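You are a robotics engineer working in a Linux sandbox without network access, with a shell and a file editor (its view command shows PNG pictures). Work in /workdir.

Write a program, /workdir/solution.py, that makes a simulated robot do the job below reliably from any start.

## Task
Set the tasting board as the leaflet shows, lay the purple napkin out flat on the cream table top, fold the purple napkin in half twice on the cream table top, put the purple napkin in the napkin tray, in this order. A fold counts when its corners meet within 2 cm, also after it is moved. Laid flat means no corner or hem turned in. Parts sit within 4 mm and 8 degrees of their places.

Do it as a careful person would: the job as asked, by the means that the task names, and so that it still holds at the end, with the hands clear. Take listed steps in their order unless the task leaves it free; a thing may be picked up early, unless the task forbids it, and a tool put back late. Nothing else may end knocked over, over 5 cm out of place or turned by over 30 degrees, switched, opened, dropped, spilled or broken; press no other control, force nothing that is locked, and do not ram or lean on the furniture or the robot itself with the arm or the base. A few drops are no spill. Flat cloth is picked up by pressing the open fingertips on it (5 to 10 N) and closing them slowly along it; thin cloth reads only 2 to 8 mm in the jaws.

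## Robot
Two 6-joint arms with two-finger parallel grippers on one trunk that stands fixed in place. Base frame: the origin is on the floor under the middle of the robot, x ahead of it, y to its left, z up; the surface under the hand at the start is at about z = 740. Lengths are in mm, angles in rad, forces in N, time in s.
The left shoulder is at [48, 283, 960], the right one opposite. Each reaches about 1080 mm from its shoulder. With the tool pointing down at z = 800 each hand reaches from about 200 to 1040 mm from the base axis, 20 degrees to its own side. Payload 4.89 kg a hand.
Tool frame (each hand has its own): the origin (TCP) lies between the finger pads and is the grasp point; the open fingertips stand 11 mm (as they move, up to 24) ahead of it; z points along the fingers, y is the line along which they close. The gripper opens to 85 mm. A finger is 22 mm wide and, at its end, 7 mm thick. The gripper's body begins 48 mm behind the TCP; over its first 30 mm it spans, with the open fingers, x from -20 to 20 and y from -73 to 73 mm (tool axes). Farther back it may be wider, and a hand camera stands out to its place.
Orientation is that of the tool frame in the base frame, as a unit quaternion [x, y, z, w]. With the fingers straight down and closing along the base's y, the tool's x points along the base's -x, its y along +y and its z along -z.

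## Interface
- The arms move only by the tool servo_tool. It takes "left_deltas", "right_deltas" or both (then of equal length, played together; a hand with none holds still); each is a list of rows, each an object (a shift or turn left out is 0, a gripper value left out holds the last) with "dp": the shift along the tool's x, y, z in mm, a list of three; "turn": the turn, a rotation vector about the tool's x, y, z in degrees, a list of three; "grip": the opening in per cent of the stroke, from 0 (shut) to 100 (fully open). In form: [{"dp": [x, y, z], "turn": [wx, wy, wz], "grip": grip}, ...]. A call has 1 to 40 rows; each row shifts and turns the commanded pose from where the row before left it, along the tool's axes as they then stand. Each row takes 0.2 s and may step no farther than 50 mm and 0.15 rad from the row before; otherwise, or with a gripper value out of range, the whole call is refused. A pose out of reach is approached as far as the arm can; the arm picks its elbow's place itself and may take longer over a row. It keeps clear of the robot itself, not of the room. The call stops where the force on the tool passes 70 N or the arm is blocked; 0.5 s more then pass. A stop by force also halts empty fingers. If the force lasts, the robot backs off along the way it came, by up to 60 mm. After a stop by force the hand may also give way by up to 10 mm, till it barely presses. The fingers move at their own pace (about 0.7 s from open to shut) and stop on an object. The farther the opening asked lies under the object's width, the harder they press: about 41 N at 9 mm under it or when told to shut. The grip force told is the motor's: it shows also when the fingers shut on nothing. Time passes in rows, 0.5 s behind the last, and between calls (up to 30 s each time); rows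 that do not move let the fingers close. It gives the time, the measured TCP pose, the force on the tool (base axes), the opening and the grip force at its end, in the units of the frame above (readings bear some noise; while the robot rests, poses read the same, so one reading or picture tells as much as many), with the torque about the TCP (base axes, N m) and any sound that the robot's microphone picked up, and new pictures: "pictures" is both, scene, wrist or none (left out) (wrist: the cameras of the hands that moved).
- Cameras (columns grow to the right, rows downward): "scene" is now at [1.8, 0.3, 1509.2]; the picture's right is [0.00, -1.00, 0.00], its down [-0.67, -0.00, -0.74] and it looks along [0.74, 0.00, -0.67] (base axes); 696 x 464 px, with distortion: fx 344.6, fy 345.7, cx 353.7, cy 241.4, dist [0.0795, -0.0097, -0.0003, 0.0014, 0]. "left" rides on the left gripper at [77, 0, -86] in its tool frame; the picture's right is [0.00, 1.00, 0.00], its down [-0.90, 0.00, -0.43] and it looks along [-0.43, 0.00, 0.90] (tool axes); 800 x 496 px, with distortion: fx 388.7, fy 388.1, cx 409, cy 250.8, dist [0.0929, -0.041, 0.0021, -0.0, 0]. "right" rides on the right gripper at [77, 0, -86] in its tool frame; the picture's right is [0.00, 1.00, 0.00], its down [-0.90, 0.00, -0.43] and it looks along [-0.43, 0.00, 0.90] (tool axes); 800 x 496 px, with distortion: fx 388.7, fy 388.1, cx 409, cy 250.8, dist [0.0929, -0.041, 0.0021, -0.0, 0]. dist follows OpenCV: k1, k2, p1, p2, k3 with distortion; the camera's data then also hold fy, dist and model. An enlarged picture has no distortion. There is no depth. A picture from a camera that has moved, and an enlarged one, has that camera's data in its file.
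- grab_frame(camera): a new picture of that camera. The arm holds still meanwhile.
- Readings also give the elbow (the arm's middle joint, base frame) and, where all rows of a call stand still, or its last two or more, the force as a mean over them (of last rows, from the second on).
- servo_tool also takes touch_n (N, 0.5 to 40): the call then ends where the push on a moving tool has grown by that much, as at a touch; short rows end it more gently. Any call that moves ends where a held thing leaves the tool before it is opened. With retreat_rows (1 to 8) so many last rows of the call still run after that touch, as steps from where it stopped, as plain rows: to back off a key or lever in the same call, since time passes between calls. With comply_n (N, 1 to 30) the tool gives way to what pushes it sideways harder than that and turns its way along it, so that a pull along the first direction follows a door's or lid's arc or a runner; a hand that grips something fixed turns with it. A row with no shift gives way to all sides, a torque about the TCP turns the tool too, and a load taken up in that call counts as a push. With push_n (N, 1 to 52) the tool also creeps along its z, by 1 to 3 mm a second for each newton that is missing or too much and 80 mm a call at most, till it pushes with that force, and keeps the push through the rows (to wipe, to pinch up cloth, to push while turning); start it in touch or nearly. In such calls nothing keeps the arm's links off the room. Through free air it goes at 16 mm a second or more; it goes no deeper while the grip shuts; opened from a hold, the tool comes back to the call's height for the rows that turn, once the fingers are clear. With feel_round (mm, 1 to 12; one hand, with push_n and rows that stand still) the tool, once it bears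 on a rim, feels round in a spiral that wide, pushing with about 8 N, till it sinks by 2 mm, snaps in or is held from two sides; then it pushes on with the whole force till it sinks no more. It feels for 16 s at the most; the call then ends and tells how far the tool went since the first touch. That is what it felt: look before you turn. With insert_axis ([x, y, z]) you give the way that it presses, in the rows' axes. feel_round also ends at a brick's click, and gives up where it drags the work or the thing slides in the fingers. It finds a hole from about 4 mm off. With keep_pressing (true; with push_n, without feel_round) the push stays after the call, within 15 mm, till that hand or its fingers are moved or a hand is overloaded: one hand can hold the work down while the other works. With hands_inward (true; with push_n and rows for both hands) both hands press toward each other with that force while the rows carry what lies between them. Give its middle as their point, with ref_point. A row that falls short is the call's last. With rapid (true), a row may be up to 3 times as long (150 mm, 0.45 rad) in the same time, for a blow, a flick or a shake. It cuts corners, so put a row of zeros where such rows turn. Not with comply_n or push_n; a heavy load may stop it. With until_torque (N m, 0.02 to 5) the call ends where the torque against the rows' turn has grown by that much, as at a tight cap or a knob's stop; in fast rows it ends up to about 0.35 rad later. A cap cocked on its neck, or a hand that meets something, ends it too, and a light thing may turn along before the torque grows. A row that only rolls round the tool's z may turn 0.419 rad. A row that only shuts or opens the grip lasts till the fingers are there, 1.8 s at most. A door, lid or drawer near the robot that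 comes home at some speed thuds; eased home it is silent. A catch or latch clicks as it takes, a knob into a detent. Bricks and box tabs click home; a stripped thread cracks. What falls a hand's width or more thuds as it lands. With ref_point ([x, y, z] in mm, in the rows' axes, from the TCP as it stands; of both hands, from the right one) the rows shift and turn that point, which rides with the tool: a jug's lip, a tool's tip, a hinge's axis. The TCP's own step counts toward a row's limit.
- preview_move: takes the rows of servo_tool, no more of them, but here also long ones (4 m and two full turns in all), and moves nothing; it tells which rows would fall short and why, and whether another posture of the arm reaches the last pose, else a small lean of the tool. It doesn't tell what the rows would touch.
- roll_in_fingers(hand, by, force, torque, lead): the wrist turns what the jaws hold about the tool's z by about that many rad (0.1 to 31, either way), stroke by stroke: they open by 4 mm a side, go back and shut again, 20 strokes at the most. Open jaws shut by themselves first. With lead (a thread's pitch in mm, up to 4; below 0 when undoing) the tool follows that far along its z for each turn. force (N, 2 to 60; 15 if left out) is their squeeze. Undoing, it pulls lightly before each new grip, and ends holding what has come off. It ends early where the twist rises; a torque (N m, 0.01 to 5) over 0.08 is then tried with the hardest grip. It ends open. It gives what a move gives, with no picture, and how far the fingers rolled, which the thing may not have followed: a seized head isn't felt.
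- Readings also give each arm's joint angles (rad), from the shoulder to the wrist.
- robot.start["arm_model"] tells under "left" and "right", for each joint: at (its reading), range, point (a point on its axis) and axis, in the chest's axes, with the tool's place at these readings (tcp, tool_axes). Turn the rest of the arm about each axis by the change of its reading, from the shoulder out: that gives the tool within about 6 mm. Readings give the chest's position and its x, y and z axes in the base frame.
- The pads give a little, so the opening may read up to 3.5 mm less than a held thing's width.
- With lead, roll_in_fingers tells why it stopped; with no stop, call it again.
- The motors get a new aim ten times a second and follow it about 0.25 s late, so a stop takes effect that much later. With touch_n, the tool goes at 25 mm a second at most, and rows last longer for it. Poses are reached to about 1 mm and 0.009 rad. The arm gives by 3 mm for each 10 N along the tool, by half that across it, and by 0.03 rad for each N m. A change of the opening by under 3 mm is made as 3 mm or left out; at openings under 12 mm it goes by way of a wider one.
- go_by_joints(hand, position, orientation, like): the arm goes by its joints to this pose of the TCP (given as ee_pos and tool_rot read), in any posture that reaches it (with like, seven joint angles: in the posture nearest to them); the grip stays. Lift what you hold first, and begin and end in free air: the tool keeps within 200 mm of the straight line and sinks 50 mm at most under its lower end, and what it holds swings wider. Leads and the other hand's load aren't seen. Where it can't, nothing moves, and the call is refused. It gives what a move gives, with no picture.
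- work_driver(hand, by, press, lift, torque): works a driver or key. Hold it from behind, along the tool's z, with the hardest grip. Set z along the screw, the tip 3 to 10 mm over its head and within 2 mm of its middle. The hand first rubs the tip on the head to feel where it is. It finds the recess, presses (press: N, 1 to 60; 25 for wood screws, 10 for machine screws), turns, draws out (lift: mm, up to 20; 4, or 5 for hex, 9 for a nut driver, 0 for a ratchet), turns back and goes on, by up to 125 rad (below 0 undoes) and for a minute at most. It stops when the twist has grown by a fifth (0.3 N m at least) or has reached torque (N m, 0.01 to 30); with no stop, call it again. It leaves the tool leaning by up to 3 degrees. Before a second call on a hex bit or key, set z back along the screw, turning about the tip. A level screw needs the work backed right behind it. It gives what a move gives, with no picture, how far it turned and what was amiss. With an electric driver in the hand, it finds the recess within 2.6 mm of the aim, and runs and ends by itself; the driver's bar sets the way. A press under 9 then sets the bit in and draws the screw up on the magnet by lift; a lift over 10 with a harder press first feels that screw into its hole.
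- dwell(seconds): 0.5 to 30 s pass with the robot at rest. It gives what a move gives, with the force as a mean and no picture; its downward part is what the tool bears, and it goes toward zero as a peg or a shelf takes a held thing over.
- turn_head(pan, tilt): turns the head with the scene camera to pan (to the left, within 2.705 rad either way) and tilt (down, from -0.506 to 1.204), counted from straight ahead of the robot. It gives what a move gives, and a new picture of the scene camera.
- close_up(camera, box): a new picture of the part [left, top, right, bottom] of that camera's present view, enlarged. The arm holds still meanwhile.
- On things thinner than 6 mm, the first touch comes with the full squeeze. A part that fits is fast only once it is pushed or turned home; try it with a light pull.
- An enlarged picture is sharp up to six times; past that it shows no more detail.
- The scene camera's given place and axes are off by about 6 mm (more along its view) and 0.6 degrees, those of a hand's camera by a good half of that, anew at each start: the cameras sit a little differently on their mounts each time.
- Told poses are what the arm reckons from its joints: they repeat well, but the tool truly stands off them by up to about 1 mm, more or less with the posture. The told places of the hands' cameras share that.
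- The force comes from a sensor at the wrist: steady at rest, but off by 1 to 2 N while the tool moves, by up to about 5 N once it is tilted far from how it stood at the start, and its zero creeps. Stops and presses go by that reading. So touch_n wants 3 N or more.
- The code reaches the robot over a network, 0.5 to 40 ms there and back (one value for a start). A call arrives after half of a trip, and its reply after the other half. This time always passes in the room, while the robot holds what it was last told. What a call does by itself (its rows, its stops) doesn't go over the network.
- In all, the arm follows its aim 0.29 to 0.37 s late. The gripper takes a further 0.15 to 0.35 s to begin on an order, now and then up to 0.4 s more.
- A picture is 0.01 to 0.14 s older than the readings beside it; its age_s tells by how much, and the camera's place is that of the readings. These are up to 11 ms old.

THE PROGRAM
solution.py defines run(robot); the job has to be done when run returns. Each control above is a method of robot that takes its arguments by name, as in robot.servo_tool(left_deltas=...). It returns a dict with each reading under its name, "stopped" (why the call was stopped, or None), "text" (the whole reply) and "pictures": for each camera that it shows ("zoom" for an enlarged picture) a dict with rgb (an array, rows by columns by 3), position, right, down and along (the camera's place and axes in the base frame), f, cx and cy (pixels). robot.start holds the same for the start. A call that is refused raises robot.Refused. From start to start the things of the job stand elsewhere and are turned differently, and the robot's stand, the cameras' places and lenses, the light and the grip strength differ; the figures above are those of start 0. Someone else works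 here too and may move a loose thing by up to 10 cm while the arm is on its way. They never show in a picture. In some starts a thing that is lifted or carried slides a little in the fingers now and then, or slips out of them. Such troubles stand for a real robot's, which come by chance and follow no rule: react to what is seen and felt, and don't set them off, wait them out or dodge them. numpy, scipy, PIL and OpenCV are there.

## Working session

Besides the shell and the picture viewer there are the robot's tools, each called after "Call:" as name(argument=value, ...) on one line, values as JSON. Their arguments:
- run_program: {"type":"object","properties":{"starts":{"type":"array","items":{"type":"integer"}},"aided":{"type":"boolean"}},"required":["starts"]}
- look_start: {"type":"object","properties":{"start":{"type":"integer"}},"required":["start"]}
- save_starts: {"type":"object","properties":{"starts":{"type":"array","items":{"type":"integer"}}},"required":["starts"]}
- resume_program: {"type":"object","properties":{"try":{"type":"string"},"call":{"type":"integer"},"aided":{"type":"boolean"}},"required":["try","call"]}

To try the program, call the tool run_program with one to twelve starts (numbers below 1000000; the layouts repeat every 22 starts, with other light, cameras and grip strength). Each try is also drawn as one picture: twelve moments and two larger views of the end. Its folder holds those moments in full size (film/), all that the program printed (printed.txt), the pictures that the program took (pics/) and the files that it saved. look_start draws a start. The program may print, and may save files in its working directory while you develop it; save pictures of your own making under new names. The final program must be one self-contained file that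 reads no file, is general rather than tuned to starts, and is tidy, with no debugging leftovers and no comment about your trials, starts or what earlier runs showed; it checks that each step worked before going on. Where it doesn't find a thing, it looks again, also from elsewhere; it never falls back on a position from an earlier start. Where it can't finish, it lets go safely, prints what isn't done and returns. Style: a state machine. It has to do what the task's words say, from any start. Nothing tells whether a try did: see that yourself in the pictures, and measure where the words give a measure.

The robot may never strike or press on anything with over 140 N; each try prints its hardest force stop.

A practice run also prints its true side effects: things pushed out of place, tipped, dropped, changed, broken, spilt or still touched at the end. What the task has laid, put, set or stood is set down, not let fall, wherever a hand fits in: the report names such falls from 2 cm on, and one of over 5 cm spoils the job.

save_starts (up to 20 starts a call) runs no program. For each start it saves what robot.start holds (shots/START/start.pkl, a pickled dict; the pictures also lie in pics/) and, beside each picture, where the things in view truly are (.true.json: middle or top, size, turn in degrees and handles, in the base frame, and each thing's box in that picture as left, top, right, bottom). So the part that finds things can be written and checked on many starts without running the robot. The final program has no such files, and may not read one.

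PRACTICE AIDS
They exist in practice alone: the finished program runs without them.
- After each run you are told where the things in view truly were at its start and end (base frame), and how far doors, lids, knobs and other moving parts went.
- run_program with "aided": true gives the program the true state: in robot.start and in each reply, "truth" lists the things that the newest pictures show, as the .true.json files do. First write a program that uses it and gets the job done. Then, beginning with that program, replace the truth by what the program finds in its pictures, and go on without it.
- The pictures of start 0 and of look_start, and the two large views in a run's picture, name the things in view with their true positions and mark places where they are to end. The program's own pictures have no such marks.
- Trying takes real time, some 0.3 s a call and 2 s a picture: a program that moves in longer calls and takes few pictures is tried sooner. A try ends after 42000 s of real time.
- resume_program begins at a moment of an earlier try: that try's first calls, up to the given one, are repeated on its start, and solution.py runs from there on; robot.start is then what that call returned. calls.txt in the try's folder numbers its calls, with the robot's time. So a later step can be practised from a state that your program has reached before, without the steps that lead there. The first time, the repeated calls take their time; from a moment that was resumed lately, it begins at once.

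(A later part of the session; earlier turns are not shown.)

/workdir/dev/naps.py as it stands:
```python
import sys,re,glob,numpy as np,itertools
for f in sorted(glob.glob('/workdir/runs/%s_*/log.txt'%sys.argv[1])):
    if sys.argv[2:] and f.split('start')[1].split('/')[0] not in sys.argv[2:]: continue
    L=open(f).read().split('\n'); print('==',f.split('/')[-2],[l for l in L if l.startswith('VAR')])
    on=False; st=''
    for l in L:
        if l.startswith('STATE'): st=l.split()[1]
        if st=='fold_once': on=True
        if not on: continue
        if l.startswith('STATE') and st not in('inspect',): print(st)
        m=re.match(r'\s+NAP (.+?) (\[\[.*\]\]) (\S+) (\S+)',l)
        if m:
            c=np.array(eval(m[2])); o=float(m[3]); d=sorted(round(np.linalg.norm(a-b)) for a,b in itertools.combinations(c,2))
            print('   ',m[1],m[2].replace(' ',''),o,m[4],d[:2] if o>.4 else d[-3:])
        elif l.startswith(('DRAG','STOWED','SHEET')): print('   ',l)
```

Call:
run_program(starts=[35,191,30,0,300,301,303,305,311,314,316,319], aided=true)

```text
start 35: the program ran to its end; ended at 1164 s after 582 calls; force stops 0; side effects: none; picture: runs/028_start35/film.png
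truly, at the start (base frame, mm): tasting board middle [1016.0, -67.0, 751.0], turned -96.0 degrees; tasting cup middle [806.0, -200.0, 759.0], turned -154.0 degrees; name sign middle [805.0, -399.0, 778.0], turned -88.0 degrees; tasting cup middle [659.0, -249.0, 759.0], turned 161.0 degrees; name sign middle [807.0, -459.0, 778.0], turned -88.0 degrees; tasting cup middle [649.0, -419.0, 759.0], turned -93.0 degrees; name sign middle [801.0, -279.0, 778.0], turned -88.0 degrees; tasting cup middle [671.0, -502.0, 759.0], turned -20.0 degrees; name sign middle [803.0, -339.0, 778.0], turned -88.0 degrees; purple napkin middle [777.0, -42.0, 758.0], its own corners [[879.0, -14.0, 742.0], [839.0, -97.0, 741.0], [695.0, -136.0, 742.0], [753.0, 36.0, 741.0]], 31% lying open; cream table top top [860.0, -50.0, 740.0], turned -90.0 degrees; napkin tray top [839.0, 247.0, 745.0], turned -121.0 degrees; napkin tray middle [839.0, 247.0, 750.0], turned -121.0 degrees; sign holder middle [804.0, -369.0, 748.0], turned -88.0 degrees
truly, at the end (base frame, mm): tasting board middle [639.0, -548.0, 751.0], turned -90.0 degrees; tasting cup middle [626.0, -437.0, 771.0], turned -113.0 degrees; name sign middle [671.0, -436.0, 782.0], turned -90.0 degrees; tasting cup middle [627.0, -510.0, 771.0], turned -148.0 degrees; name sign middle [672.0, -510.0, 782.0], turned -90.0 degrees; tasting cup middle [628.0, -584.0, 771.0], turned -94.0 degrees; name sign middle [672.0, -584.0, 782.0], turned -90.0 degrees; tasting cup middle [628.0, -660.0, 771.0], turned -20.0 degrees; name sign middle [673.0, -659.0, 782.0], turned -90.0 degrees; purple napkin middle [842.0, 245.0, 748.0], its own corners [[745.0, 223.0, 748.0], [750.0, 223.0, 747.0], [746.0, 219.0, 750.0], [744.0, 218.0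, 749.0]], 27% lying open; cream table top top [860.0, -50.0, 740.0], turned -90.0 degrees; napkin tray top [839.0, 247.0, 745.0], turned -121.0 degrees; sign holder middle [803.0, -369.0, 748.0], turned -89.0 degrees
13
All done.

start 191: the program ran to its end; ended at 1306 s after 760 calls; force stops 0; side effects: none; picture: runs/028_start191/film.png
truly, at the start (base frame, mm): tasting board middle [1045.0, 36.0, 751.0], turned 64.0 degrees; tasting cup middle [754.0, -139.0, 759.0], turned 94.0 degrees; name sign middle [874.0, -248.0, 778.0], turned -98.0 degrees; tasting cup middle [809.0, -25.0, 759.0], turned -21.0 degrees; name sign middle [866.0, -307.0, 778.0], turned -98.0 degrees; tasting cup middle [692.0, -32.0, 759.0], turned 6.0 degrees; name sign middle [892.0, -129.0, 778.0], turned -98.0 degrees; tasting cup middle [623.0, -151.0, 759.0], turned -86.0 degrees; name sign middle [883.0, -189.0, 778.0], turned -98.0 degrees; purple napkin middle [744.0, 123.0, 757.0], its own corners [[837.0, 169.0, 741.0], [811.0, 80.0, 740.0], [713.0, 22.0, 749.0], [675.0, 204.0, 741.0]], 30% lying open; cream table top top [860.0, 100.0, 740.0], turned -90.0 degrees; napkin tray top [887.0, 339.0, 745.0], turned -86.0 degrees; sign holder middle [879.0, -218.0, 748.0], turned -98.0 degrees
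truly, at the end (base frame, mm): tasting board middle [642.0, -400.0, 751.0], turned 90.0 degrees; tasting cup middle [754.0, -139.0, 759.0], turned 94.0 degrees; name sign middle [873.0, -328.0, 778.0], turned -107.0 degrees; tasting cup middle [809.0, -25.0, 759.0], turned -21.0 degrees; name sign middle [866.0, -367.0, 778.0], turned -106.0 degrees; tasting cup middle [692.0, -32.0, 759.0], turned 6.0 degrees; name sign middle [923.0, -196.0, 778.0], turned -107.0 degrees; tasting cup middle [623.0, -151.0, 759.0], turned -86.0 degrees; name sign middle [894.0, -300.0, 784.0], turned -112.0 degrees; purple napkin middle [744.0, 123.0, 757.0], its own corners [[837.0, 169.0, 741.0], [811.0, 80.0, 740.0], [713.0, 22.0, 749.0], [675.0, 204.0, 741.0]], 30% lying open; cream table top top [860.0, 100.0, 740.0], turned -90.0 degrees; napkin tray top [887.0, 339.0, 745.0], turned -86.0 degrees; napkin tray middle [887.0, 339.0, 750.0], turned -86.0 degrees
13
Stopped: could not look over the table
Not done: set the tasting board; lay the napkin flat; fold the napkin twice; put the napkin in the tray

start 30: the program ran to its end; ended at 1109 s after 541 calls; force stops 0; side effects: none; picture: runs/028_start30/film.png
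truly, at the start (base frame, mm): tasting board middle [1014.0, 13.0, 751.0], turned -69.0 degrees; tasting cup middle [658.0, -370.0, 759.0], turned -75.0 degrees; name sign middle [939.0, -320.0, 778.0], turned -61.0 degrees; tasting cup middle [766.0, -131.0, 759.0], turned -9.0 degrees; name sign middle [967.0, -372.0, 778.0], turned -61.0 degrees; tasting cup middle [687.0, -181.0, 759.0], turned 56.0 degrees; name sign middle [881.0, -214.0, 778.0], turned -61.0 degrees; tasting cup middle [766.0, -216.0, 759.0], turned -157.0 degrees; name sign middle [910.0, -267.0, 778.0], turned -61.0 degrees; purple napkin middle [777.0, 58.0, 758.0], its own corners [[879.0, 86.0, 742.0], [839.0, 3.0, 741.0], [695.0, -36.0, 742.0], [753.0, 136.0, 741.0]], 31% lying open; cream table top top [860.0, 50.0, 740.0], turned -90.0 degrees; napkin tray top [880.0, 444.0, 745.0], turned -56.0 degrees; sign holder middle [924.0, -293.0, 748.0], turned -61.0 degrees
truly, at the end (base frame, mm): tasting board middle [753.0, -452.0, 751.0], turned -90.0 degrees; tasting cup middle [740.0, -341.0, 771.0], turned -75.0 degrees; name sign middle [786.0, -341.0, 782.0], turned -90.0 degrees; tasting cup middle [740.0, -414.0, 771.0], turned -9.0 degrees; name sign middle [785.0, -415.0, 782.0], turned -90.0 degrees; tasting cup middle [741.0, -489.0, 771.0], turned 57.0 degrees; name sign middle [787.0, -489.0, 782.0], turned -90.0 degrees; tasting cup middle [742.0, -563.0, 771.0], turned -157.0 degrees; name sign middle [787.0, -563.0, 782.0], turned -90.0 degrees; purple napkin middle [877.0, 447.0, 748.0], its own corners [[781.0, 463.0, 746.0], [784.0, 465.0, 756.0], [780.0, 466.0, 749.0], [779.0, 461.0, 746.0]], 26% lying open; cream table top top [860.0, 50.0, 740.0], turned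 -90.0 degrees; napkin tray top [880.0, 444.0, 745.0], turned -56.0 degrees; napkin tray middle [880.0, 444.0, 750.0], turned -56.0 degrees
13
All done.

start 0: the program ran to its end; ended at 1065 s after 536 calls; force stops 0; side effects: none; picture: runs/028_start0/film.png
truly, at the start (base frame, mm): tasting board middle [964.0, 82.0, 751.0], turned -86.0 degrees; tasting cup middle [692.0, -174.0, 759.0], turned 87.0 degrees; name sign middle [779.0, -337.0, 778.0], turned -91.0 degrees; tasting cup middle [911.0, -376.0, 759.0], turned 99.0 degrees; name sign middle [778.0, -397.0, 778.0], turned -91.0 degrees; tasting cup middle [782.0, -113.0, 759.0], turned -113.0 degrees; name sign middle [781.0, -217.0, 778.0], turned -91.0 degrees; tasting cup middle [672.0, -400.0, 759.0], turned -98.0 degrees; name sign middle [780.0, -277.0, 778.0], turned -91.0 degrees; purple napkin middle [735.0, 0.0, 759.0], its own corners [[830.0, 10.0, 741.0], [753.0, -41.0, 741.0], [618.0, -38.0, 741.0], [683.0, 93.0, 741.0]], 25% lying open; cream table top top [860.0, 0.0, 740.0], turned -90.0 degrees; napkin tray top [733.0, 373.0, 745.0], turned -105.0 degrees; napkin tray middle [733.0, 373.0, 750.0], turned -105.0 degrees; sign holder middle [780.0, -307.0, 748.0], turned -91.0 degrees
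truly, at the end (base frame, mm): tasting board middle [642.0, -500.0, 751.0], turned -90.0 degrees; tasting cup middle [630.0, -390.0, 771.0], turned 87.0 degrees; name sign middle [676.0, -390.0, 782.0], turned -90.0 degrees; tasting cup middle [630.0, -462.0, 771.0], turned 101.0 degrees; name sign middle [675.0, -464.0, 782.0], turned -91.0 degrees; tasting cup middle [630.0, -537.0, 771.0], turned -53.0 degrees; name sign middle [674.0, -537.0, 782.0], turned -90.0 degrees; tasting cup middle [628.0, -611.0, 771.0], turned -101.0 degrees; name sign middle [674.0, -611.0, 782.0], turned -90.0 degrees; purple napkin middle [737.0, 373.0, 748.0], its own corners [[687.0, 457.0, 747.0], [687.0, 459.0, 748.0], [690.0, 461.0, 749.0], [689.0, 457.0, 746.0]], 26% lying open; cream table top top [860.0, 0.0, 740.0], turned -90.0 degrees; napkin tray top [733.0, 373.0, 745.0], turned -105.0 degrees; napkin tray middle [733.0, 373.0, 750.0], turned -105.0 degrees; sign holder middle [778.0, -307.0, 748.0], turned -91.0 degrees
13
All done.

start 300: the program ran to its end; ended at 1081 s after 525 calls; force stops 0; side effects: none; picture: runs/028_start300/film.png
truly, at the start (base frame, mm): tasting board middle [995.0, -42.0, 751.0], turned -85.0 degrees; tasting cup middle [822.0, -194.0, 759.0], turned 52.0 degrees; name sign middle [930.0, -370.0, 778.0], turned -85.0 degrees; tasting cup middle [743.0, -331.0, 759.0], turned -102.0 degrees; name sign middle [936.0, -430.0, 778.0], turned -85.0 degrees; tasting cup middle [609.0, -205.0, 759.0], turned -104.0 degrees; name sign middle [920.0, -251.0, 778.0], turned -85.0 degrees; tasting cup middle [601.0, -294.0, 759.0], turned -113.0 degrees; name sign middle [925.0, -311.0, 778.0], turned -85.0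 degrees; purple napkin middle [717.0, 61.0, 756.0], its own corners [[819.0, 75.0, 742.0], [795.0, -11.0, 741.0], [583.0, 0.0, 742.0], [756.0, 127.0, 748.0]], 31% lying open; cream table top top [860.0, 0.0, 740.0], turned -90.0 degrees; napkin tray top [861.0, 334.0, 745.0], turned -127.0 degrees; napkin tray middle [861.0, 334.0, 750.0], turned -127.0 degrees
truly, at the end (base frame, mm): tasting board middle [639.0, -496.0, 751.0], turned -90.0 degrees; tasting cup middle [627.0, -386.0, 771.0], turned 52.0 degrees; name sign middle [673.0, -386.0, 782.0], turned -90.0 degrees; tasting cup middle [627.0, -459.0, 771.0], turned -102.0 degrees; name sign middle [672.0, -459.0, 782.0], turned -90.0 degrees; tasting cup middle [627.0, -534.0, 771.0], turned -104.0 degrees; name sign middle [672.0, -533.0, 782.0], turned -90.0 degrees; tasting cup middle [627.0, -608.0, 771.0], turned -114.0 degrees; name sign middle [672.0, -608.0, 782.0], turned -90.0 degrees; purple napkin middle [865.0, 336.0, 748.0], its own corners [[768.0, 318.0, 751.0], [772.0, 330.0, 746.0], [765.0, 315.0, 746.0], [768.0, 323.0, 748.0]], 26% lying open; cream table top top [860.0, 0.0, 740.0], turned -90.0 degrees; napkin tray top [861.0, 334.0, 745.0], turned -127.0 degrees; napkin tray middle [861.0, 334.0, 750.0], turned -127.0 degrees
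16
All done.

start 301: the program ran to its end; ended at 1221 s after 606 calls; force stops 0; side effects: none; picture: runs/028_start301/film.png
truly, at the start (base frame, mm): tasting board middle [1045.0, 36.0, 751.0], turned 64.0 degrees; tasting cup middle [754.0, -139.0, 759.0], turned 94.0 degrees; name sign middle [874.0, -248.0, 778.0], turned -98.0 degrees; tasting cup middle [809.0, -25.0, 759.0], turned -21.0 degrees; name sign middle [866.0, -307.0, 778.0], turned -98.0 degrees; tasting cup middle [692.0, -32.0, 759.0], turned 6.0 degrees; name sign middle [892.0, -129.0, 778.0], turned -98.0 degrees; tasting cup middle [623.0, -151.0, 759.0], turned -86.0 degrees; name sign middle [883.0, -189.0, 778.0], turned -98.0 degrees; purple napkin middle [744.0, 123.0, 757.0], its own corners [[837.0, 169.0, 741.0], [811.0, 80.0, 740.0], [713.0, 22.0, 749.0], [675.0, 204.0, 741.0]], 30% lying open; cream table top top [860.0, 100.0, 740.0], turned -90.0 degrees; napkin tray top [887.0, 339.0, 745.0], turned -86.0 degrees; napkin tray middle [887.0, 339.0, 750.0], turned -86.0 degrees; sign holder middle [879.0, -218.0, 748.0], turned -98.0 degrees
truly, at the end (base frame, mm): tasting board middle [639.0, -400.0, 751.0], turned 90.0 degrees; tasting cup middle [650.0, -513.0, 771.0], turned 93.0 degrees; name sign middle [606.0, -511.0, 782.0], turned 90.0 degrees; tasting cup middle [651.0, -439.0, 771.0], turned -22.0 degrees; name sign middle [606.0, -436.0, 782.0], turned 90.0 degrees; tasting cup middle [652.0, -364.0, 771.0], turned 56.0 degrees; name sign middle [606.0, -363.0, 782.0], turned 90.0 degrees; tasting cup middle [652.0, -290.0, 771.0], turned -86.0 degrees; name sign middle [606.0, -289.0, 782.0], turned 90.0 degrees; purple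 napkin middle [890.0, 342.0, 748.0], its own corners [[827.0, 266.0, 752.0], [878.0, 329.0, 746.0], [826.0, 263.0, 746.0], [830.0, 264.0, 747.0]], 26% lying open; cream table top top [860.0, 100.0, 740.0], turned -90.0 degrees; napkin tray top [887.0, 339.0, 745.0], turned -86.0 degrees; napkin tray middle [887.0, 339.0, 750.0], turned -86.0 degrees
20
All done.

start 303: the program ran to its end; ended at 1099 s after 542 calls; force stops 0; side effects: none; picture: runs/028_start303/film.png
truly, at the start (base frame, mm): tasting board middle [1011.0, -95.0, 751.0], turned 77.0 degrees; tasting cup middle [771.0, -143.0, 759.0], turned 41.0 degrees; name sign middle [864.0, -375.0, 778.0], turned -96.0 degrees; tasting cup middle [661.0, -147.0, 759.0], turned -89.0 degrees; name sign middle [858.0, -434.0, 778.0], turned -96.0 degrees; tasting cup middle [695.0, -418.0, 759.0], turned -67.0 degrees; name sign middle [876.0, -255.0, 778.0], turned -96.0 degrees; tasting cup middle [656.0, -278.0, 759.0], turned 145.0 degrees; name sign middle [870.0, -315.0, 778.0], turned -96.0 degrees; purple napkin middle [732.0, 56.0, 756.0], its own corners [[836.0, 76.0, 741.0], [828.0, -16.0, 741.0], [683.0, -28.0, 742.0], [718.0, 160.0, 741.0]], 35% lying open; cream table top top [860.0, 0.0, 740.0], turned -90.0 degrees; napkin tray top [768.0, 345.0, 745.0], turned -82.0 degrees; sign holder middle [867.0, -345.0, 748.0], turned -96.0 degrees; napkin tray middle [768.0, 345.0, 750.0], turned -82.0 degrees
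truly, at the end (base frame, mm): tasting board middle [644.0, -504.0, 751.0], turned 90.0 degrees; tasting cup middle [656.0, -617.0, 771.0], turned 41.0 degrees; name sign middle [611.0, -615.0, 782.0], turned 90.0 degrees; tasting cup middle [655.0, -542.0, 771.0], turned -89.0 degrees; name sign middle [611.0, -541.0, 782.0], turned 90.0 degrees; tasting cup middle [657.0, -468.0, 771.0], turned -67.0 degrees; name sign middle [611.0, -466.0, 782.0], turned 90.0 degrees; tasting cup middle [656.0, -393.0, 771.0], turned 145.0 degrees; name sign middle [611.0, -394.0, 782.0], turned 90.0 degrees; purple napkin middle [764.0, 345.0, 748.0], its own corners [[703.0, 264.0, 748.0], [706.0, 271.0, 746.0], [703.0, 268.0, 747.0], [702.0, 267.0, 748.0]], 26% lying open; cream table top top [860.0, 0.0, 740.0], turned -90.0 degrees; napkin tray top [768.0, 345.0, 745.0], turned -82.0 degrees; napkin tray middle [768.0, 345.0, 750.0], turned -82.0 degrees; sign holder middle [865.0, -345.0, 748.0], turned -96.0 degrees
16
All done.

start 305: the program ran to its end; ended at 1266 s after 588 calls; force stops 0; side effects: none; picture: runs/028_start305/film.png
truly, at the start (base frame, mm): tasting board middle [1013.0, 81.0, 751.0], turned 77.0 degrees; tasting cup middle [641.0, -87.0, 759.0], turned 6.0 degrees; name sign middle [910.0, -323.0, 778.0], turned -101.0 degrees; tasting cup middle [648.0, -347.0, 759.0], turned 148.0 degrees; name sign middle [899.0, -382.0, 778.0], turned -101.0 degrees; tasting cup middle [724.0, -169.0, 759.0], turned 164.0 degrees; name sign middle [932.0, -206.0, 778.0], turned -101.0 degrees; tasting cup middle [689.0, -477.0, 759.0], turned -98.0 degrees; name sign middle [921.0, -265.0, 778.0], turned -101.0 degrees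; purple napkin middle [745.0, 53.0, 762.0], its own corners [[834.0, 43.0, 741.0], [758.0, -2.0, 741.0], [656.0, 9.0, 741.0], [704.0, 153.0, 741.0]], 23% lying open; cream table top top [860.0, 0.0, 740.0], turned -90.0 degrees; napkin tray top [742.0, 340.0, 745.0], turned -65.0 degrees; napkin tray middle [742.0, 340.0, 750.0], turned -65.0 degrees; sign holder middle [916.0, -294.0, 748.0], turned -101.0 degrees
truly, at the end (base frame, mm): tasting board middle [739.0, -505.0, 751.0], turned 90.0 degrees; tasting cup middle [750.0, -617.0, 771.0], turned 6.0 degrees; name sign middle [706.0, -615.0, 782.0], turned 89.0 degrees; tasting cup middle [750.0, -542.0, 771.0], turned 147.0 degrees; name sign middle [705.0, -540.0, 782.0], turned 90.0 degrees; tasting cup middle [751.0, -468.0, 771.0], turned 164.0 degrees; name sign middle [706.0, -467.0, 782.0], turned 90.0 degrees; tasting cup middle [750.0, -392.0, 771.0], turned -98.0 degrees; name sign middle [706.0, -394.0, 782.0], turned 89.0 degrees; purple napkin middle [736.0, 340.0, 748.0], its own corners [[644.0, 374.0, 746.0], [645.0, 372.0, 747.0], [640.0, 369.0, 747.0], [648.0, 378.0, 747.0]], 27% lying open; cream table top top [860.0, 0.0, 740.0], turned -90.0 degrees; napkin tray top [742.0, 340.0, 745.0], turned -65.0 degrees; napkin tray middle [742.0, 340.0, 750.0], turned -65.0 degrees
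20
All done.

start 311: the program ran to its end; ended at 1022 s after 514 calls; force stops 0; side effects: none; picture: runs/028_start311/film.png
truly, at the start (base frame, mm): tasting board middle [1030.0, -213.0, 751.0], turned -118.0 degrees; tasting cup middle [659.0, -472.0, 759.0], turned -136.0 degrees; name sign middle [847.0, -300.0, 778.0], turned -86.0 degrees; tasting cup middle [637.0, -111.0, 759.0], turned 147.0 degrees; name sign middle [851.0, -360.0, 778.0], turned -86.0 degrees; tasting cup middle [713.0, -226.0, 759.0], turned -52.0 degrees; name sign middle [838.0, -180.0, 778.0], turned -86.0 degrees; tasting cup middle [752.0, -134.0, 759.0], turned 81.0 degrees; name sign middle [843.0, -240.0, 778.0], turned -86.0 degrees; purple napkin middle [746.0, 70.0, 755.0], its own corners [[863.0, 95.0, 741.0], [825.0, -7.0, 741.0], [693.0, -44.0, 742.0], [678.0, 195.0, 741.0]], 40% lying open; cream table top top [860.0, 0.0, 740.0], turned -90.0 degrees; napkin tray top [843.0, 322.0, 745.0], turned -116.0 degrees; sign holder middle [845.0, -270.0, 748.0], turned -86.0 degrees; napkin tray middle [843.0, 322.0, 750.0], turned -116.0 degrees
truly, at the end (base frame, mm): tasting board middle [753.0, -470.0, 751.0], turned -80.0 degrees; tasting cup middle [721.0, -363.0, 771.0], turned -127.0 degrees; name sign middle [765.0, -355.0, 782.0], turned -80.0 degrees; tasting cup middle [734.0, -436.0, 771.0], turned 156.0 degrees; name sign middle [778.0, -428.0, 782.0], turned -80.0 degrees; tasting cup middle [748.0, -510.0, 771.0], turned -42.0 degrees; name sign middle [792.0, -501.0, 782.0], turned -80.0 degrees; tasting cup middle [760.0, -583.0, 771.0], turned 70.0 degrees; name sign middle [806.0, -574.0, 782.0], turned -80.0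 degrees; purple napkin middle [846.0, 319.0, 748.0], its own corners [[749.0, 288.0, 747.0], [755.0, 288.0, 747.0], [752.0, 289.0, 746.0], [755.0, 282.0, 749.0]], 26% lying open; cream table top top [860.0, 0.0, 740.0], turned -90.0 degrees; napkin tray top [843.0, 322.0, 745.0], turned -116.0 degrees; napkin tray middle [843.0, 322.0, 750.0], turned -116.0 degrees; sign holder middle [844.0, -271.0, 748.0], turned -87.0 degrees
13
All done.

start 314: the program ran to its end; ended at 1161 s after 596 calls; force stops 0; side effects: none; picture: runs/028_start314/film.png
truly, at the start (base frame, mm): tasting board middle [987.0, 12.0, 751.0], turned 108.0 degrees; tasting cup middle [649.0, -274.0, 759.0], turned -159.0 degrees; name sign middle [806.0, -292.0, 778.0], turned -102.0 degrees; tasting cup middle [935.0, -286.0, 759.0], turned 161.0 degrees; name sign middle [793.0, -351.0, 778.0], turned -102.0 degrees; tasting cup middle [785.0, -479.0, 759.0], turned -9.0 degrees; name sign middle [831.0, -175.0, 778.0], turned -102.0 degrees; tasting cup middle [675.0, -394.0, 759.0], turned -30.0 degrees; name sign middle [819.0, -234.0, 778.0], turned -102.0 degrees; purple napkin middle [777.0, 8.0, 758.0], its own corners [[879.0, 35.0, 742.0], [839.0, -47.0, 741.0], [695.0, -86.0, 742.0], [753.0, 86.0, 741.0]], 31% lying open; cream table top top [860.0, 0.0, 740.0], turned -90.0 degrees; napkin tray top [770.0, 266.0, 745.0], turned -88.0 degrees; sign holder middle [812.0, -263.0, 748.0], turned -102.0 degrees; napkin tray middle [770.0, 266.0, 750.0], turned -88.0 degrees
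truly, at the end (base frame, mm): tasting board middle [642.0, -500.0, 751.0], turned 90.0 degrees; tasting cup middle [653.0, -612.0, 771.0], turned -159.0 degrees; name sign middle [608.0, -611.0, 782.0], turned 90.0 degrees; tasting cup middle [653.0, -537.0, 771.0], turned 161.0 degrees; name sign middle [609.0, -536.0, 782.0], turned 90.0 degrees; tasting cup middle [654.0, -464.0, 771.0], turned -9.0 degrees; name sign middle [610.0, -462.0, 782.0], turned 90.0 degrees; tasting cup middle [655.0, -388.0, 771.0], turned -32.0 degrees; name sign middle [610.0, -389.0, 782.0], turned 90.0 degrees; purple napkin middle [775.0, 262.0, 748.0], its own corners [[708.0, 197.0, 749.0], [755.0, 247.0, 746.0], [705.0, 187.0, 746.0], [710.0, 190.0, 750.0]], 27% lying open; cream table top top [860.0, 0.0, 740.0], turned -90.0 degrees; napkin tray top [770.0, 266.0, 745.0], turned -88.0 degrees; napkin tray middle [770.0, 266.0, 750.0], turned -88.0 degrees; sign holder middle [813.0, -261.0, 748.0], turned -102.0 degrees
13
All done.

start 316: the program ran to its end; ended at 1157 s after 582 calls; force stops 0; side effects: none; picture: runs/028_start316/film.png
truly, at the start (base frame, mm): tasting board middle [1014.0, 13.0, 751.0], turned -69.0 degrees; tasting cup middle [658.0, -371.0, 759.0], turned -75.0 degrees; name sign middle [939.0, -320.0, 778.0], turned -61.0 degrees; tasting cup middle [766.0, -132.0, 759.0], turned -9.0 degrees; name sign middle [967.0, -373.0, 778.0], turned -61.0 degrees; tasting cup middle [687.0, -181.0, 759.0], turned 56.0 degrees; name sign middle [881.0, -215.0, 778.0], turned -61.0 degrees; tasting cup middle [766.0, -216.0, 759.0], turned -157.0 degrees; name sign middle [910.0, -267.0, 778.0], turned -61.0 degrees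; purple napkin middle [777.0, 58.0, 758.0], its own corners [[879.0, 85.0, 742.0], [839.0, 3.0, 741.0], [695.0, -36.0, 742.0], [753.0, 136.0, 741.0]], 31% lying open; cream table top top [860.0, 50.0, 740.0], turned -90.0 degrees; napkin tray top [881.0, 444.0, 745.0], turned -56.0 degrees; sign holder middle [924.0, -294.0, 748.0], turned -61.0 degrees; napkin tray middle [881.0, 444.0, 750.0], turned -56.0 degrees
truly, at the end (base frame, mm): tasting board middle [750.0, -452.0, 751.0], turned -91.0 degrees; tasting cup middle [739.0, -341.0, 771.0], turned -75.0 degrees; name sign middle [784.0, -341.0, 782.0], turned -90.0 degrees; tasting cup middle [738.0, -415.0, 771.0], turned -9.0 degrees; name sign middle [783.0, -414.0, 782.0], turned -90.0 degrees; tasting cup middle [737.0, -489.0, 771.0], turned 56.0 degrees; name sign middle [783.0, -488.0, 782.0], turned -90.0 degrees; tasting cup middle [738.0, -563.0, 771.0], turned -153.0 degrees; name sign middle [782.0, -563.0, 782.0], turned -90.0 degrees; purple napkin middle [876.0, 443.0, 748.0], its own corners [[778.0, 460.0, 750.0], [782.0, 457.0, 748.0], [781.0, 462.0, 746.0], [779.0, 460.0, 751.0]], 26% lying open; cream table top top [860.0, 50.0, 740.0], turned -90.0 degrees; napkin tray top [881.0, 444.0, 745.0], turned -56.0 degrees; napkin tray middle [881.0, 444.0, 750.0], turned -56.0 degrees
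16
All done.

start 319: the program ran to its end; ended at 1135 s after 551 calls; force stops 0; side effects: none; picture: runs/028_start319/film.png
truly, at the start (base frame, mm): tasting board middle [1008.0, -17.0, 751.0], turned -98.0 degrees; tasting cup middle [742.0, -352.0, 759.0], turned -160.0 degrees; name sign middle [869.0, -287.0, 778.0], turned -92.0 degrees; tasting cup middle [693.0, -167.0, 759.0], turned 79.0 degrees; name sign middle [867.0, -347.0, 778.0], turned -92.0 degrees; tasting cup middle [808.0, -91.0, 759.0], turned -180.0 degrees; name sign middle [874.0, -167.0, 778.0], turned -92.0 degrees; tasting cup middle [717.0, -84.0, 759.0], turned 49.0 degrees; name sign middle [872.0, -227.0, 778.0], turned -92.0 degrees; purple napkin middle [777.0, 58.0, 758.0], its own corners [[879.0, 85.0, 742.0], [839.0, 3.0, 741.0], [695.0, -36.0, 742.0], [753.0, 136.0, 741.0]], 31% lying open; cream table top top [860.0, 50.0, 740.0], turned -90.0 degrees; napkin tray top [907.0, 428.0, 745.0], turned -126.0 degrees; napkin tray middle [907.0, 428.0, 750.0], turned -126.0 degrees
truly, at the end (base frame, mm): tasting board middle [641.0, -449.0, 751.0], turned -90.0 degrees; tasting cup middle [628.0, -336.0, 771.0], turned -161.0 degrees; name sign middle [674.0, -338.0, 782.0], turned -90.0 degrees; tasting cup middle [629.0, -411.0, 771.0], turned 79.0 degrees; name sign middle [673.0, -411.0, 782.0], turned -90.0 degrees; tasting cup middle [629.0, -485.0, 771.0], turned -120.0 degrees; name sign middle [674.0, -486.0, 782.0], turned -90.0 degrees; tasting cup middle [629.0, -560.0, 771.0], turned 119.0 degrees; name sign middle [675.0, -560.0, 782.0], turned -90.0 degrees; purple napkin middle [911.0, 430.0, 748.0], its own corners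 [[895.0, 527.0, 746.0], [898.0, 512.0, 756.0], [895.0, 530.0, 749.0], [894.0, 526.0, 747.0]], 27% lying open; cream table top top [860.0, 50.0, 740.0], turned -90.0 degrees; napkin tray top [907.0, 428.0, 745.0], turned -126.0 degrees; napkin tray middle [907.0, 428.0, 750.0], turned -126.0 degrees
16
All done.
```

```bash
cd /workdir; python3 dev/naps.py 028 301 314 | cut -c1-170 | tail -90
```

```text
== 028_start301 ['VAR 20']
== 028_start314 ['VAR 13']
```

```bash
cd /workdir; grep -E "^STATE|TRUE|PINCH|FORCED|STUCK|CHECK|signscore|stopped" runs/028_start191/log.txt | cut -c1-190 | sed 's/Pose(tip=array//g; s/lean=array//g' | awk '/^STATE/{printf "%s ", $2; next}{print ""; print}' | grep -v '^$' | head -90
```

```text
survey 
signscore green 0.85
signscore blue 0.72
signscore yellow 0.76
signscore red 0.69
read_leaflet next_on_board clear_place fetch_board slide_board fetch_board slide_board 
 #37 t66.9 w186 r[1067.4, -201.3, 787.4] F[-1.4, 0.3, -0.3] w66.3 g0 touch_n stopped in row 1 (right hand): the force on the tool changed by as muc
survey 
signscore green 0.8
signscore blue -0.44
signscore yellow -0.05
signscore red -0.5
next_on_board clear_place fetch_board slide_board fetch_board 
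 #77 t139.4 w400 r[646.6, -400.3, 779.0] F[-0.9, 0.4, -3.8] w29.6 g41 touch_n stopped in row 8 (right hand): the force on the tool changed by as muc
next_on_board look_at_sign recover_sign survey 
signscore green 0.8
next_on_board look_at_sign recover_sign survey 
signscore green 0.81
next_on_board look_at_sign recover_sign survey 
signscore green 0.79
next_on_board look_at_sign recover_sign survey 
signscore green 0.77
next_on_board look_at_sign recover_sign survey 
signscore green 0.78
next_on_board look_at_sign recover_sign survey 
signscore green 0.75
next_on_board look_at_sign recover_sign survey 
signscore green 0.77
next_on_board look_at_sign recover_sign survey 
signscore green 0.79
next_on_board look_at_sign recover_sign survey 
signscore green 0.76
next_on_board look_at_sign recover_sign survey 
signscore green 0.8
next_on_board look_at_sign recover_sign survey 
signscore green 0.74
next_on_board look_at_sign recover_sign survey 
signscore green 0.79
next_on_board look_at_sign recover_sign survey 
signscore green 0.78
next_on_board look_at_sign recover_sign survey 
signscore green 0.78
next_on_board look_at_sign recover_sign survey 
signscore green 0.82
next_on_board look_at_sign recover_sign survey 
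signscore green 0.81
next_on_board look_at_sign recover_sign survey 
signscore green 0.77
next_on_board look_at_sign recover_sign survey 
signscore green 0.76
next_on_board look_at_sign recover_sign survey 
signscore green 0.77
next_on_board look_at_sign recover_sign survey 
signscore green 0.79
next_on_board look_at_sign recover_sign survey 
signscore green 0.77
next_on_board look_at_sign recover_sign survey 
signscore green 0.8
next_on_board look_at_sign recover_sign survey 
signscore green 0.76
next_on_board look_at_sign recover_sign survey 
signscore green 0.81
next_on_board look_at_sign recover_sign survey 
signscore green 0.78
next_on_board look_at_sign recover_sign survey 
signscore green 0.81
next_on_board look_at_sign recover_sign survey 
signscore green 0.79
next_on_board look_at_sign recover_sign survey 
signscore green 0.83
next_on_board look_at_sign recover_sign survey 
```

```bash
cd /workdir; sed -n '1,150p' runs/028_start191/log.txt | cut -c1-200 | grep -v -E "^(cup|tray|mount|margins)" | sed -n '20,130p'; ls runs/028_start191/pics | grep png | head -50 | tr '\n' ' '
```

```text
 #18 t28.4 w74 r[670.2, -90.1, 1053.9] F[0.1, -0.3, -0.3] w85.3 g0 pictures 
boardscore 1.1832341
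board Fit(pose=array([1046. ,   37.1,   64.3]), support=np.float64(0.9078179696616102), count=np.int64(2571)) [1046.    37.1   64.3]
holder Fit(pose=array([ 879.9, -219.5,  -98.3]), support=np.float64(0.8496815286624204), count=np.int64(785))
signscore green 0.85
signscore blue 0.72
signscore yellow 0.76
signscore red 0.69
STATE read_leaflet
 #19 t33.8 w85 r[559.9, -470.1, 1025.0] F[0.3, 0.1, -0.2] w85.3 g0 
 #20 grab_frame scene
 #21 close_up scene
 #22 close_up scene
leaflet (['red', 'green', 'blue', 'yellow'], ['red', 'green', 'blue', 'yellow'])
STATE next_on_board
STATE clear_place
STATE fetch_board
carry None 84.0 [1046.    37.1   64.3] [ 642. -400.   90.]
STATE slide_board
slide (Hold(hand='right', web=-141.0, tilt=-38), array([1046. ,   37.1,   64.3]), array([1066. , -202.9,   84.3]))
 #23 t40.7 w108 r[956.7, -99.8, 893.4] F[-0.3, 0.2, 0.1] w85.3 g0 
 #24 t41.5 w112 r[956.7, -100.0, 893.8] F[-0.4, 0.1, -0.2] w85.3 g0 pictures 
board Fit(pose=array([1045.3,   37.1,   64.6,   -0.9]), support=np.float64(0.8785714285714286), count=np.int64(420)) [1044.7   37.2   64.6]
 #25 t43.4 w117 r[986.9, -90.7, 805.4] F[-1.4, 0.5, -1.0] w50.4 g0 
 #26 t44.2 w119 r[988.5, -92.1, 802.5] F[-1.9, 0.7, -1.1] w50.4 g0 
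 #27 t45.8 w121 r[987.8, -92.1, 780.2] F[-1.4, 0.6, -0.7] w50.4 g0 touch_n 
 #28 t47.8 w130 r[987.7, -92.3, 780.0] F[-2.6, -1.1, -0.7] w16.9 g41 
 #29 t53.6 w154 r[1056.5, -342.1, 778.1] F[-1.6, 3.1, -0.6] w16.9 g42 
 #30 t55.0 w158 r[1056.3, -342.7, 777.8] F[-1.5, 0.8, -0.9] w50.4 g0 
 #31 t56.0 w159 r[1056.5, -342.7, 803.1] F[-0.6, 0.7, -0.3] w50.4 g0 
 #32 t58.2 w163 r[942.4, -203.4, 934.4] F[-0.5, 0.0, -0.5] w85.3 g0 
 #33 t59.0 w167 r[942.3, -203.9, 934.2] F[-0.1, 0.2, -0.3] w85.3 g0 pictures 
board Fit(pose=array([1063.5, -201.7,   84.4,    0.4]), support=np.float64(0.9400428265524625), count=np.int64(467)) [1063.7 -201.7   84.4]
STATE fetch_board
carry None 84.0 [1063.7 -201.7   84.4] [ 642. -400.   90.]
STATE slide_board
slide (Hold(hand='right', web=0.0, tilt=-38), array([1063.7, -201.7,   84.4]), array([1023.7, -201.7,   84.4]))
 #34 t62.7 w175 r[1032.6, -205.2, 891.7] F[-1.0, 0.0, -0.6] w85.3 g0 
 #35 t63.5 w179 r[1032.6, -205.3, 892.0] F[-0.8, 0.2, -0.7] w85.3 g0 pictures 
board Fit(pose=array([1063.7, -201.1,   84.3,   -0.2]), support=np.float64(0.9308300395256917), count=np.int64(506)) [1063.5 -201.1   84.3]
 #36 t65.3 w182 r[1067.6, -201.7, 804.5] F[-1.2, 0.6, -0.3] w66.3 g0 
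 #37 t66.9 w186 r[1067.4, -201.3, 787.4] F[-1.4, 0.3, -0.3] w66.3 g0 touch_n stopped in row 1 (right hand): the force on the tool changed by as muc
 #38 t67.7 w188 r[1067.5, -201.3, 787.6] F[-1.2, 0.5, -0.5] w66.3 g0 
 #39 t68.7 w191 r[1067.6, -201.3, 812.3] F[-1.1, 0.5, -0.9] w66.3 g0 
STATE survey
 #40 t72.8 w198 r[559.8, -470.7, 1022.7] F[-0.1, 0.0, 0.2] w66.3 g0 
 #41 t74.4 w202 l[660.0, 469.9, 1053.6] F[-0.6, 0.2, -0.2] w85.3 g0 
 #42 t75.2 w205 l[659.8, 470.2, 1053.6] F[-0.4, 0.2, -0.1] w85.3 g0 pictures 
 #43 t77.0 w208 l[780.2, 399.8, 1054.2] F[-0.9, 0.4, 0.1] w85.3 g0 
 #44 t77.8 w212 l[780.2, 399.9, 1054.2] F[-0.7, 0.4, 0.1] w85.3 g0 pictures 
 #45 t80.0 w215 l[800.1, 169.9, 1055.1] F[-0.2, -0.2, 0.7] w85.3 g0 
 #46 t80.9 w219 l[800.1, 170.3, 1055.1] F[-0.6, -0.1, 0.6] w85.3 g0 pictures 
 #47 t82.7 w224 l[670.6, 89.9, 1053.2] F[0.0, 0.4, 0.6] w85.3 g0 
 #48 t83.5 w227 l[670.8, 90.0, 1053.2] F[-0.4, 0.3, 0.4] w85.3 g0 pictures 
 #49 t86.8 w235 l[558.8, 470.0, 1024.0] F[-0.4, 0.2, 0.1] w85.3 g0 
 #50 t88.8 w239 r[659.6, -469.6, 1054.0] F[-0.5, -0.1, 0.1] w85.3 g0 
 #51 t89.6 w243 r[659.4, -469.8, 1054.0] F[-0.4, -0.1, 0.0] w85.3 g0 pictures 
 #52 t91.4 w246 r[780.6, -400.7, 1053.9] F[-0.1, -0.2, -0.1] w85.3 g0 
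 #53 t92.2 w250 r[780.6, -400.5, 1054.1] F[-0.4, -0.1, -0.3] w85.3 g0 pictures 
 #54 t94.5 w254 r[800.3, -170.3, 1053.3] F[-0.1, -0.1, -0.2] w85.3 g0 
 #55 t95.3 w258 r[800.3, -170.2, 1053.1] F[-0.4, -0.1, -0.1] w85.3 g0 pictures 
 #56 t97.1 w261 r[670.5, -90.1, 1053.7] F[0.2, 0.0, 0.1] w85.3 g0 
 #57 t97.9 w265 r[670.7, -90.2, 1053.6] F[0.2, 0.0, 0.1] w85.3 g0 pictures 
boardscore 1.181306
board Fit(pose=array([1064.8, -201. ,   84.2]), support=np.float64(0.9330727894479727), count=np.int64(2047)) [1064.8 -201.    84.2]
holder Fit(pose=array([ 893.2, -283.2, -106.7]), support=np.float64(0.875), count=np.int64(712))
signscore green 0.8
signscore blue -0.44
signscore yellow -0.05
signscore red -0.5
patch blue 0.6755239
patch yellow 0.6813995
patch red 0.47245553
STATE next_on_board
STATE clear_place
STATE fetch_board
carry None 84.0 [1064.8 -201.    84.2] [ 642. -400.   90.]
STATE slide_board
slide (Hold(hand='right', web=-75.0, tilt=-30), array([1064.8, -201. ,   84.2]), array([1044.8, -241. ,  104.2]))
 #58 t105.4 w285 r[1025.3, -280.1, 894.6] F[-0.9, 0.5, -0.3] w85.3 g0 
 #59 t106.2 w292 r[1025.3, -280.0, 894.4] F[-0.6, 0.2, -0.4] w85.3 g0 pictures 
board Fit(pose=array([1063. , -201.6,   84.3,   -0.3]), support=np.float64(0.946058091286307), count=np.int64(482)) [1062.7 -201.6   84.3]
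 #60 t107.8 w296 r[1060.0, -276.0, 804.7] F[-1.0, 0.4, 0.0] w66.3 g0 
 #61 t109.4 w299 r[1060.5, -277.1, 779.7] F[-0.9, 0.2, -0.6] w66.3 g0 touch_n 
 #62 t111.2 w303 r[1060.5, -276.2, 779.4] F[-1.7, 0.7, -0.4] w29.6 g41 
 #63 t113.8 w312 r[1067.2, -313.0, 779.7] F[0.3, 2.3, -0.4] w29.9 g40 
 #64 t115.2 w315 r[1067.3, -312.8, 780.6] F[-0.7, 0.7, -0.7] w66.3 g0 
 #65 t116.2 w316 r[1067.5, -312.8, 805.8] F[-0.4, 0.4, -0.7] w66.3 g0 
 #66 t118.7 w322 r[925.2, -241.6, 934.0] F[0.1, 0.3, 0.4] w85.3 g0 
 #67 t119.5 w327 r[925.3, -241.8, 933.8] F[0.2, 0.6, 0.0] w85.3 g0 pictures 
board Fit(pose=array([1048.2, -242.2,  101.8,    0.3]), support=np.float64(0.9626168224299065), count=np.int64(428)) [1048.4 -242.2  101.8]
STATE fetch_board
carry Hold(hand='right', web=0.0, tilt=-30) 84.0 [1048.4 -242.2  101.8] [ 642. -400.   90.]
 #68 t121.5 w333 r[1016.8, -240.4, 891.9] F[-0.7, 0.4, -0.4] w85.3 g0 
 #69 t122.3 w337 r[1016.9, -240.5, 892.2] F[-0.7, 0.3, -0.6] w85.3 g0 pictures 
board Fit(pose=array([1048. , -242.2,  101.7,    0. ]), support=np.float64(0.9604743083003953), count=np.int64(506)) [1048.1 -242.2  101.7]
 #70 t123.8 w341 r[1052.8, -240.9, 805.3] F[-1.1, 0.6, -0.1] w66.3 g0 
 #71 t125.5 w345 r[1052.6, -241.1, 779.1] F[-0.7, 0.6, -0.5] w66.3 g0 touch_n 
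 #72 t127.1 w352 r[1052.5, -241.0, 778.9] F[-0.6, 1.8, 0.1] w29.6 g41 
 #73 t129.9 w362 r[1053.1, -241.5, 864.1] F[-0.5, 0.0, -4.4] w29.6 g41 
 #74 t134.3 w378 r[646.6, -402.2, 864.7] F[-0.8, 0.8, -3.8] w29.6 g41 
 #75 t136.2 w387 r[647.2, -399.9, 795.2] F[-1.0, 0.9, -4.1] w29.6 g40 
 #76 t137.1 w391 r[646.1, -400.0, 794.1] F[-1.0, 0.9, -4.3] w29.6 g41 
 #77 t139.4 w400 r[646.6, -400.3, 779.0] F[-0.9, 0.4, -3.8] w29.6 g41 touch_n stopped in row 8 (right hand): the force on the tool changed by as muc
 #78 t140.6 w404 r[646.6, -400.3, 779.0] F[-0.9, 0.6, -0.8] w66.0 g0 
 #79 t141.6 w406 r[646.7, -400.2, 803.7] F[-1.1, 0.6, -1.1] w66.0 g0 
 #80 t143.6 w411 r[642.1, -399.9, 954.9] F[0.1, 0.2, 0.2] w85.3 g0 
 #81 t144.4 w415 r[642.2, -400.0, 954.6] F[-0.1, 0.1, -0.2] w85.3 g0 pictures 
000_left.png 000_right.png 000_scene.png 003_left.png 006_left.png 009_left.png 011_left.png 015_right.png 017_right.png 020_right.png 023_right.png 026_scene.png 027_zoom.png 028_zoom.png 031_right.png 042_right.png 045_right.png 054_left.png 056_left.png 059_left.png 061_left.png 066_right.png 068_right.png 071_right.png 073_right.png 076_right.png 086_right.png 088_right.png 103_right.png 105_right.png 108_right.png 110_right.png 114_left.png 116_left.png 118_left.png 120_left.png 124_right.png 126_right.png 129_right.png 131_right.png 133_right.png 136_right.png 138_right.png 142_left.png 144_left.png 146_left.png 148_left.png 152_right.png 154_right.png 156_right.png 
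```

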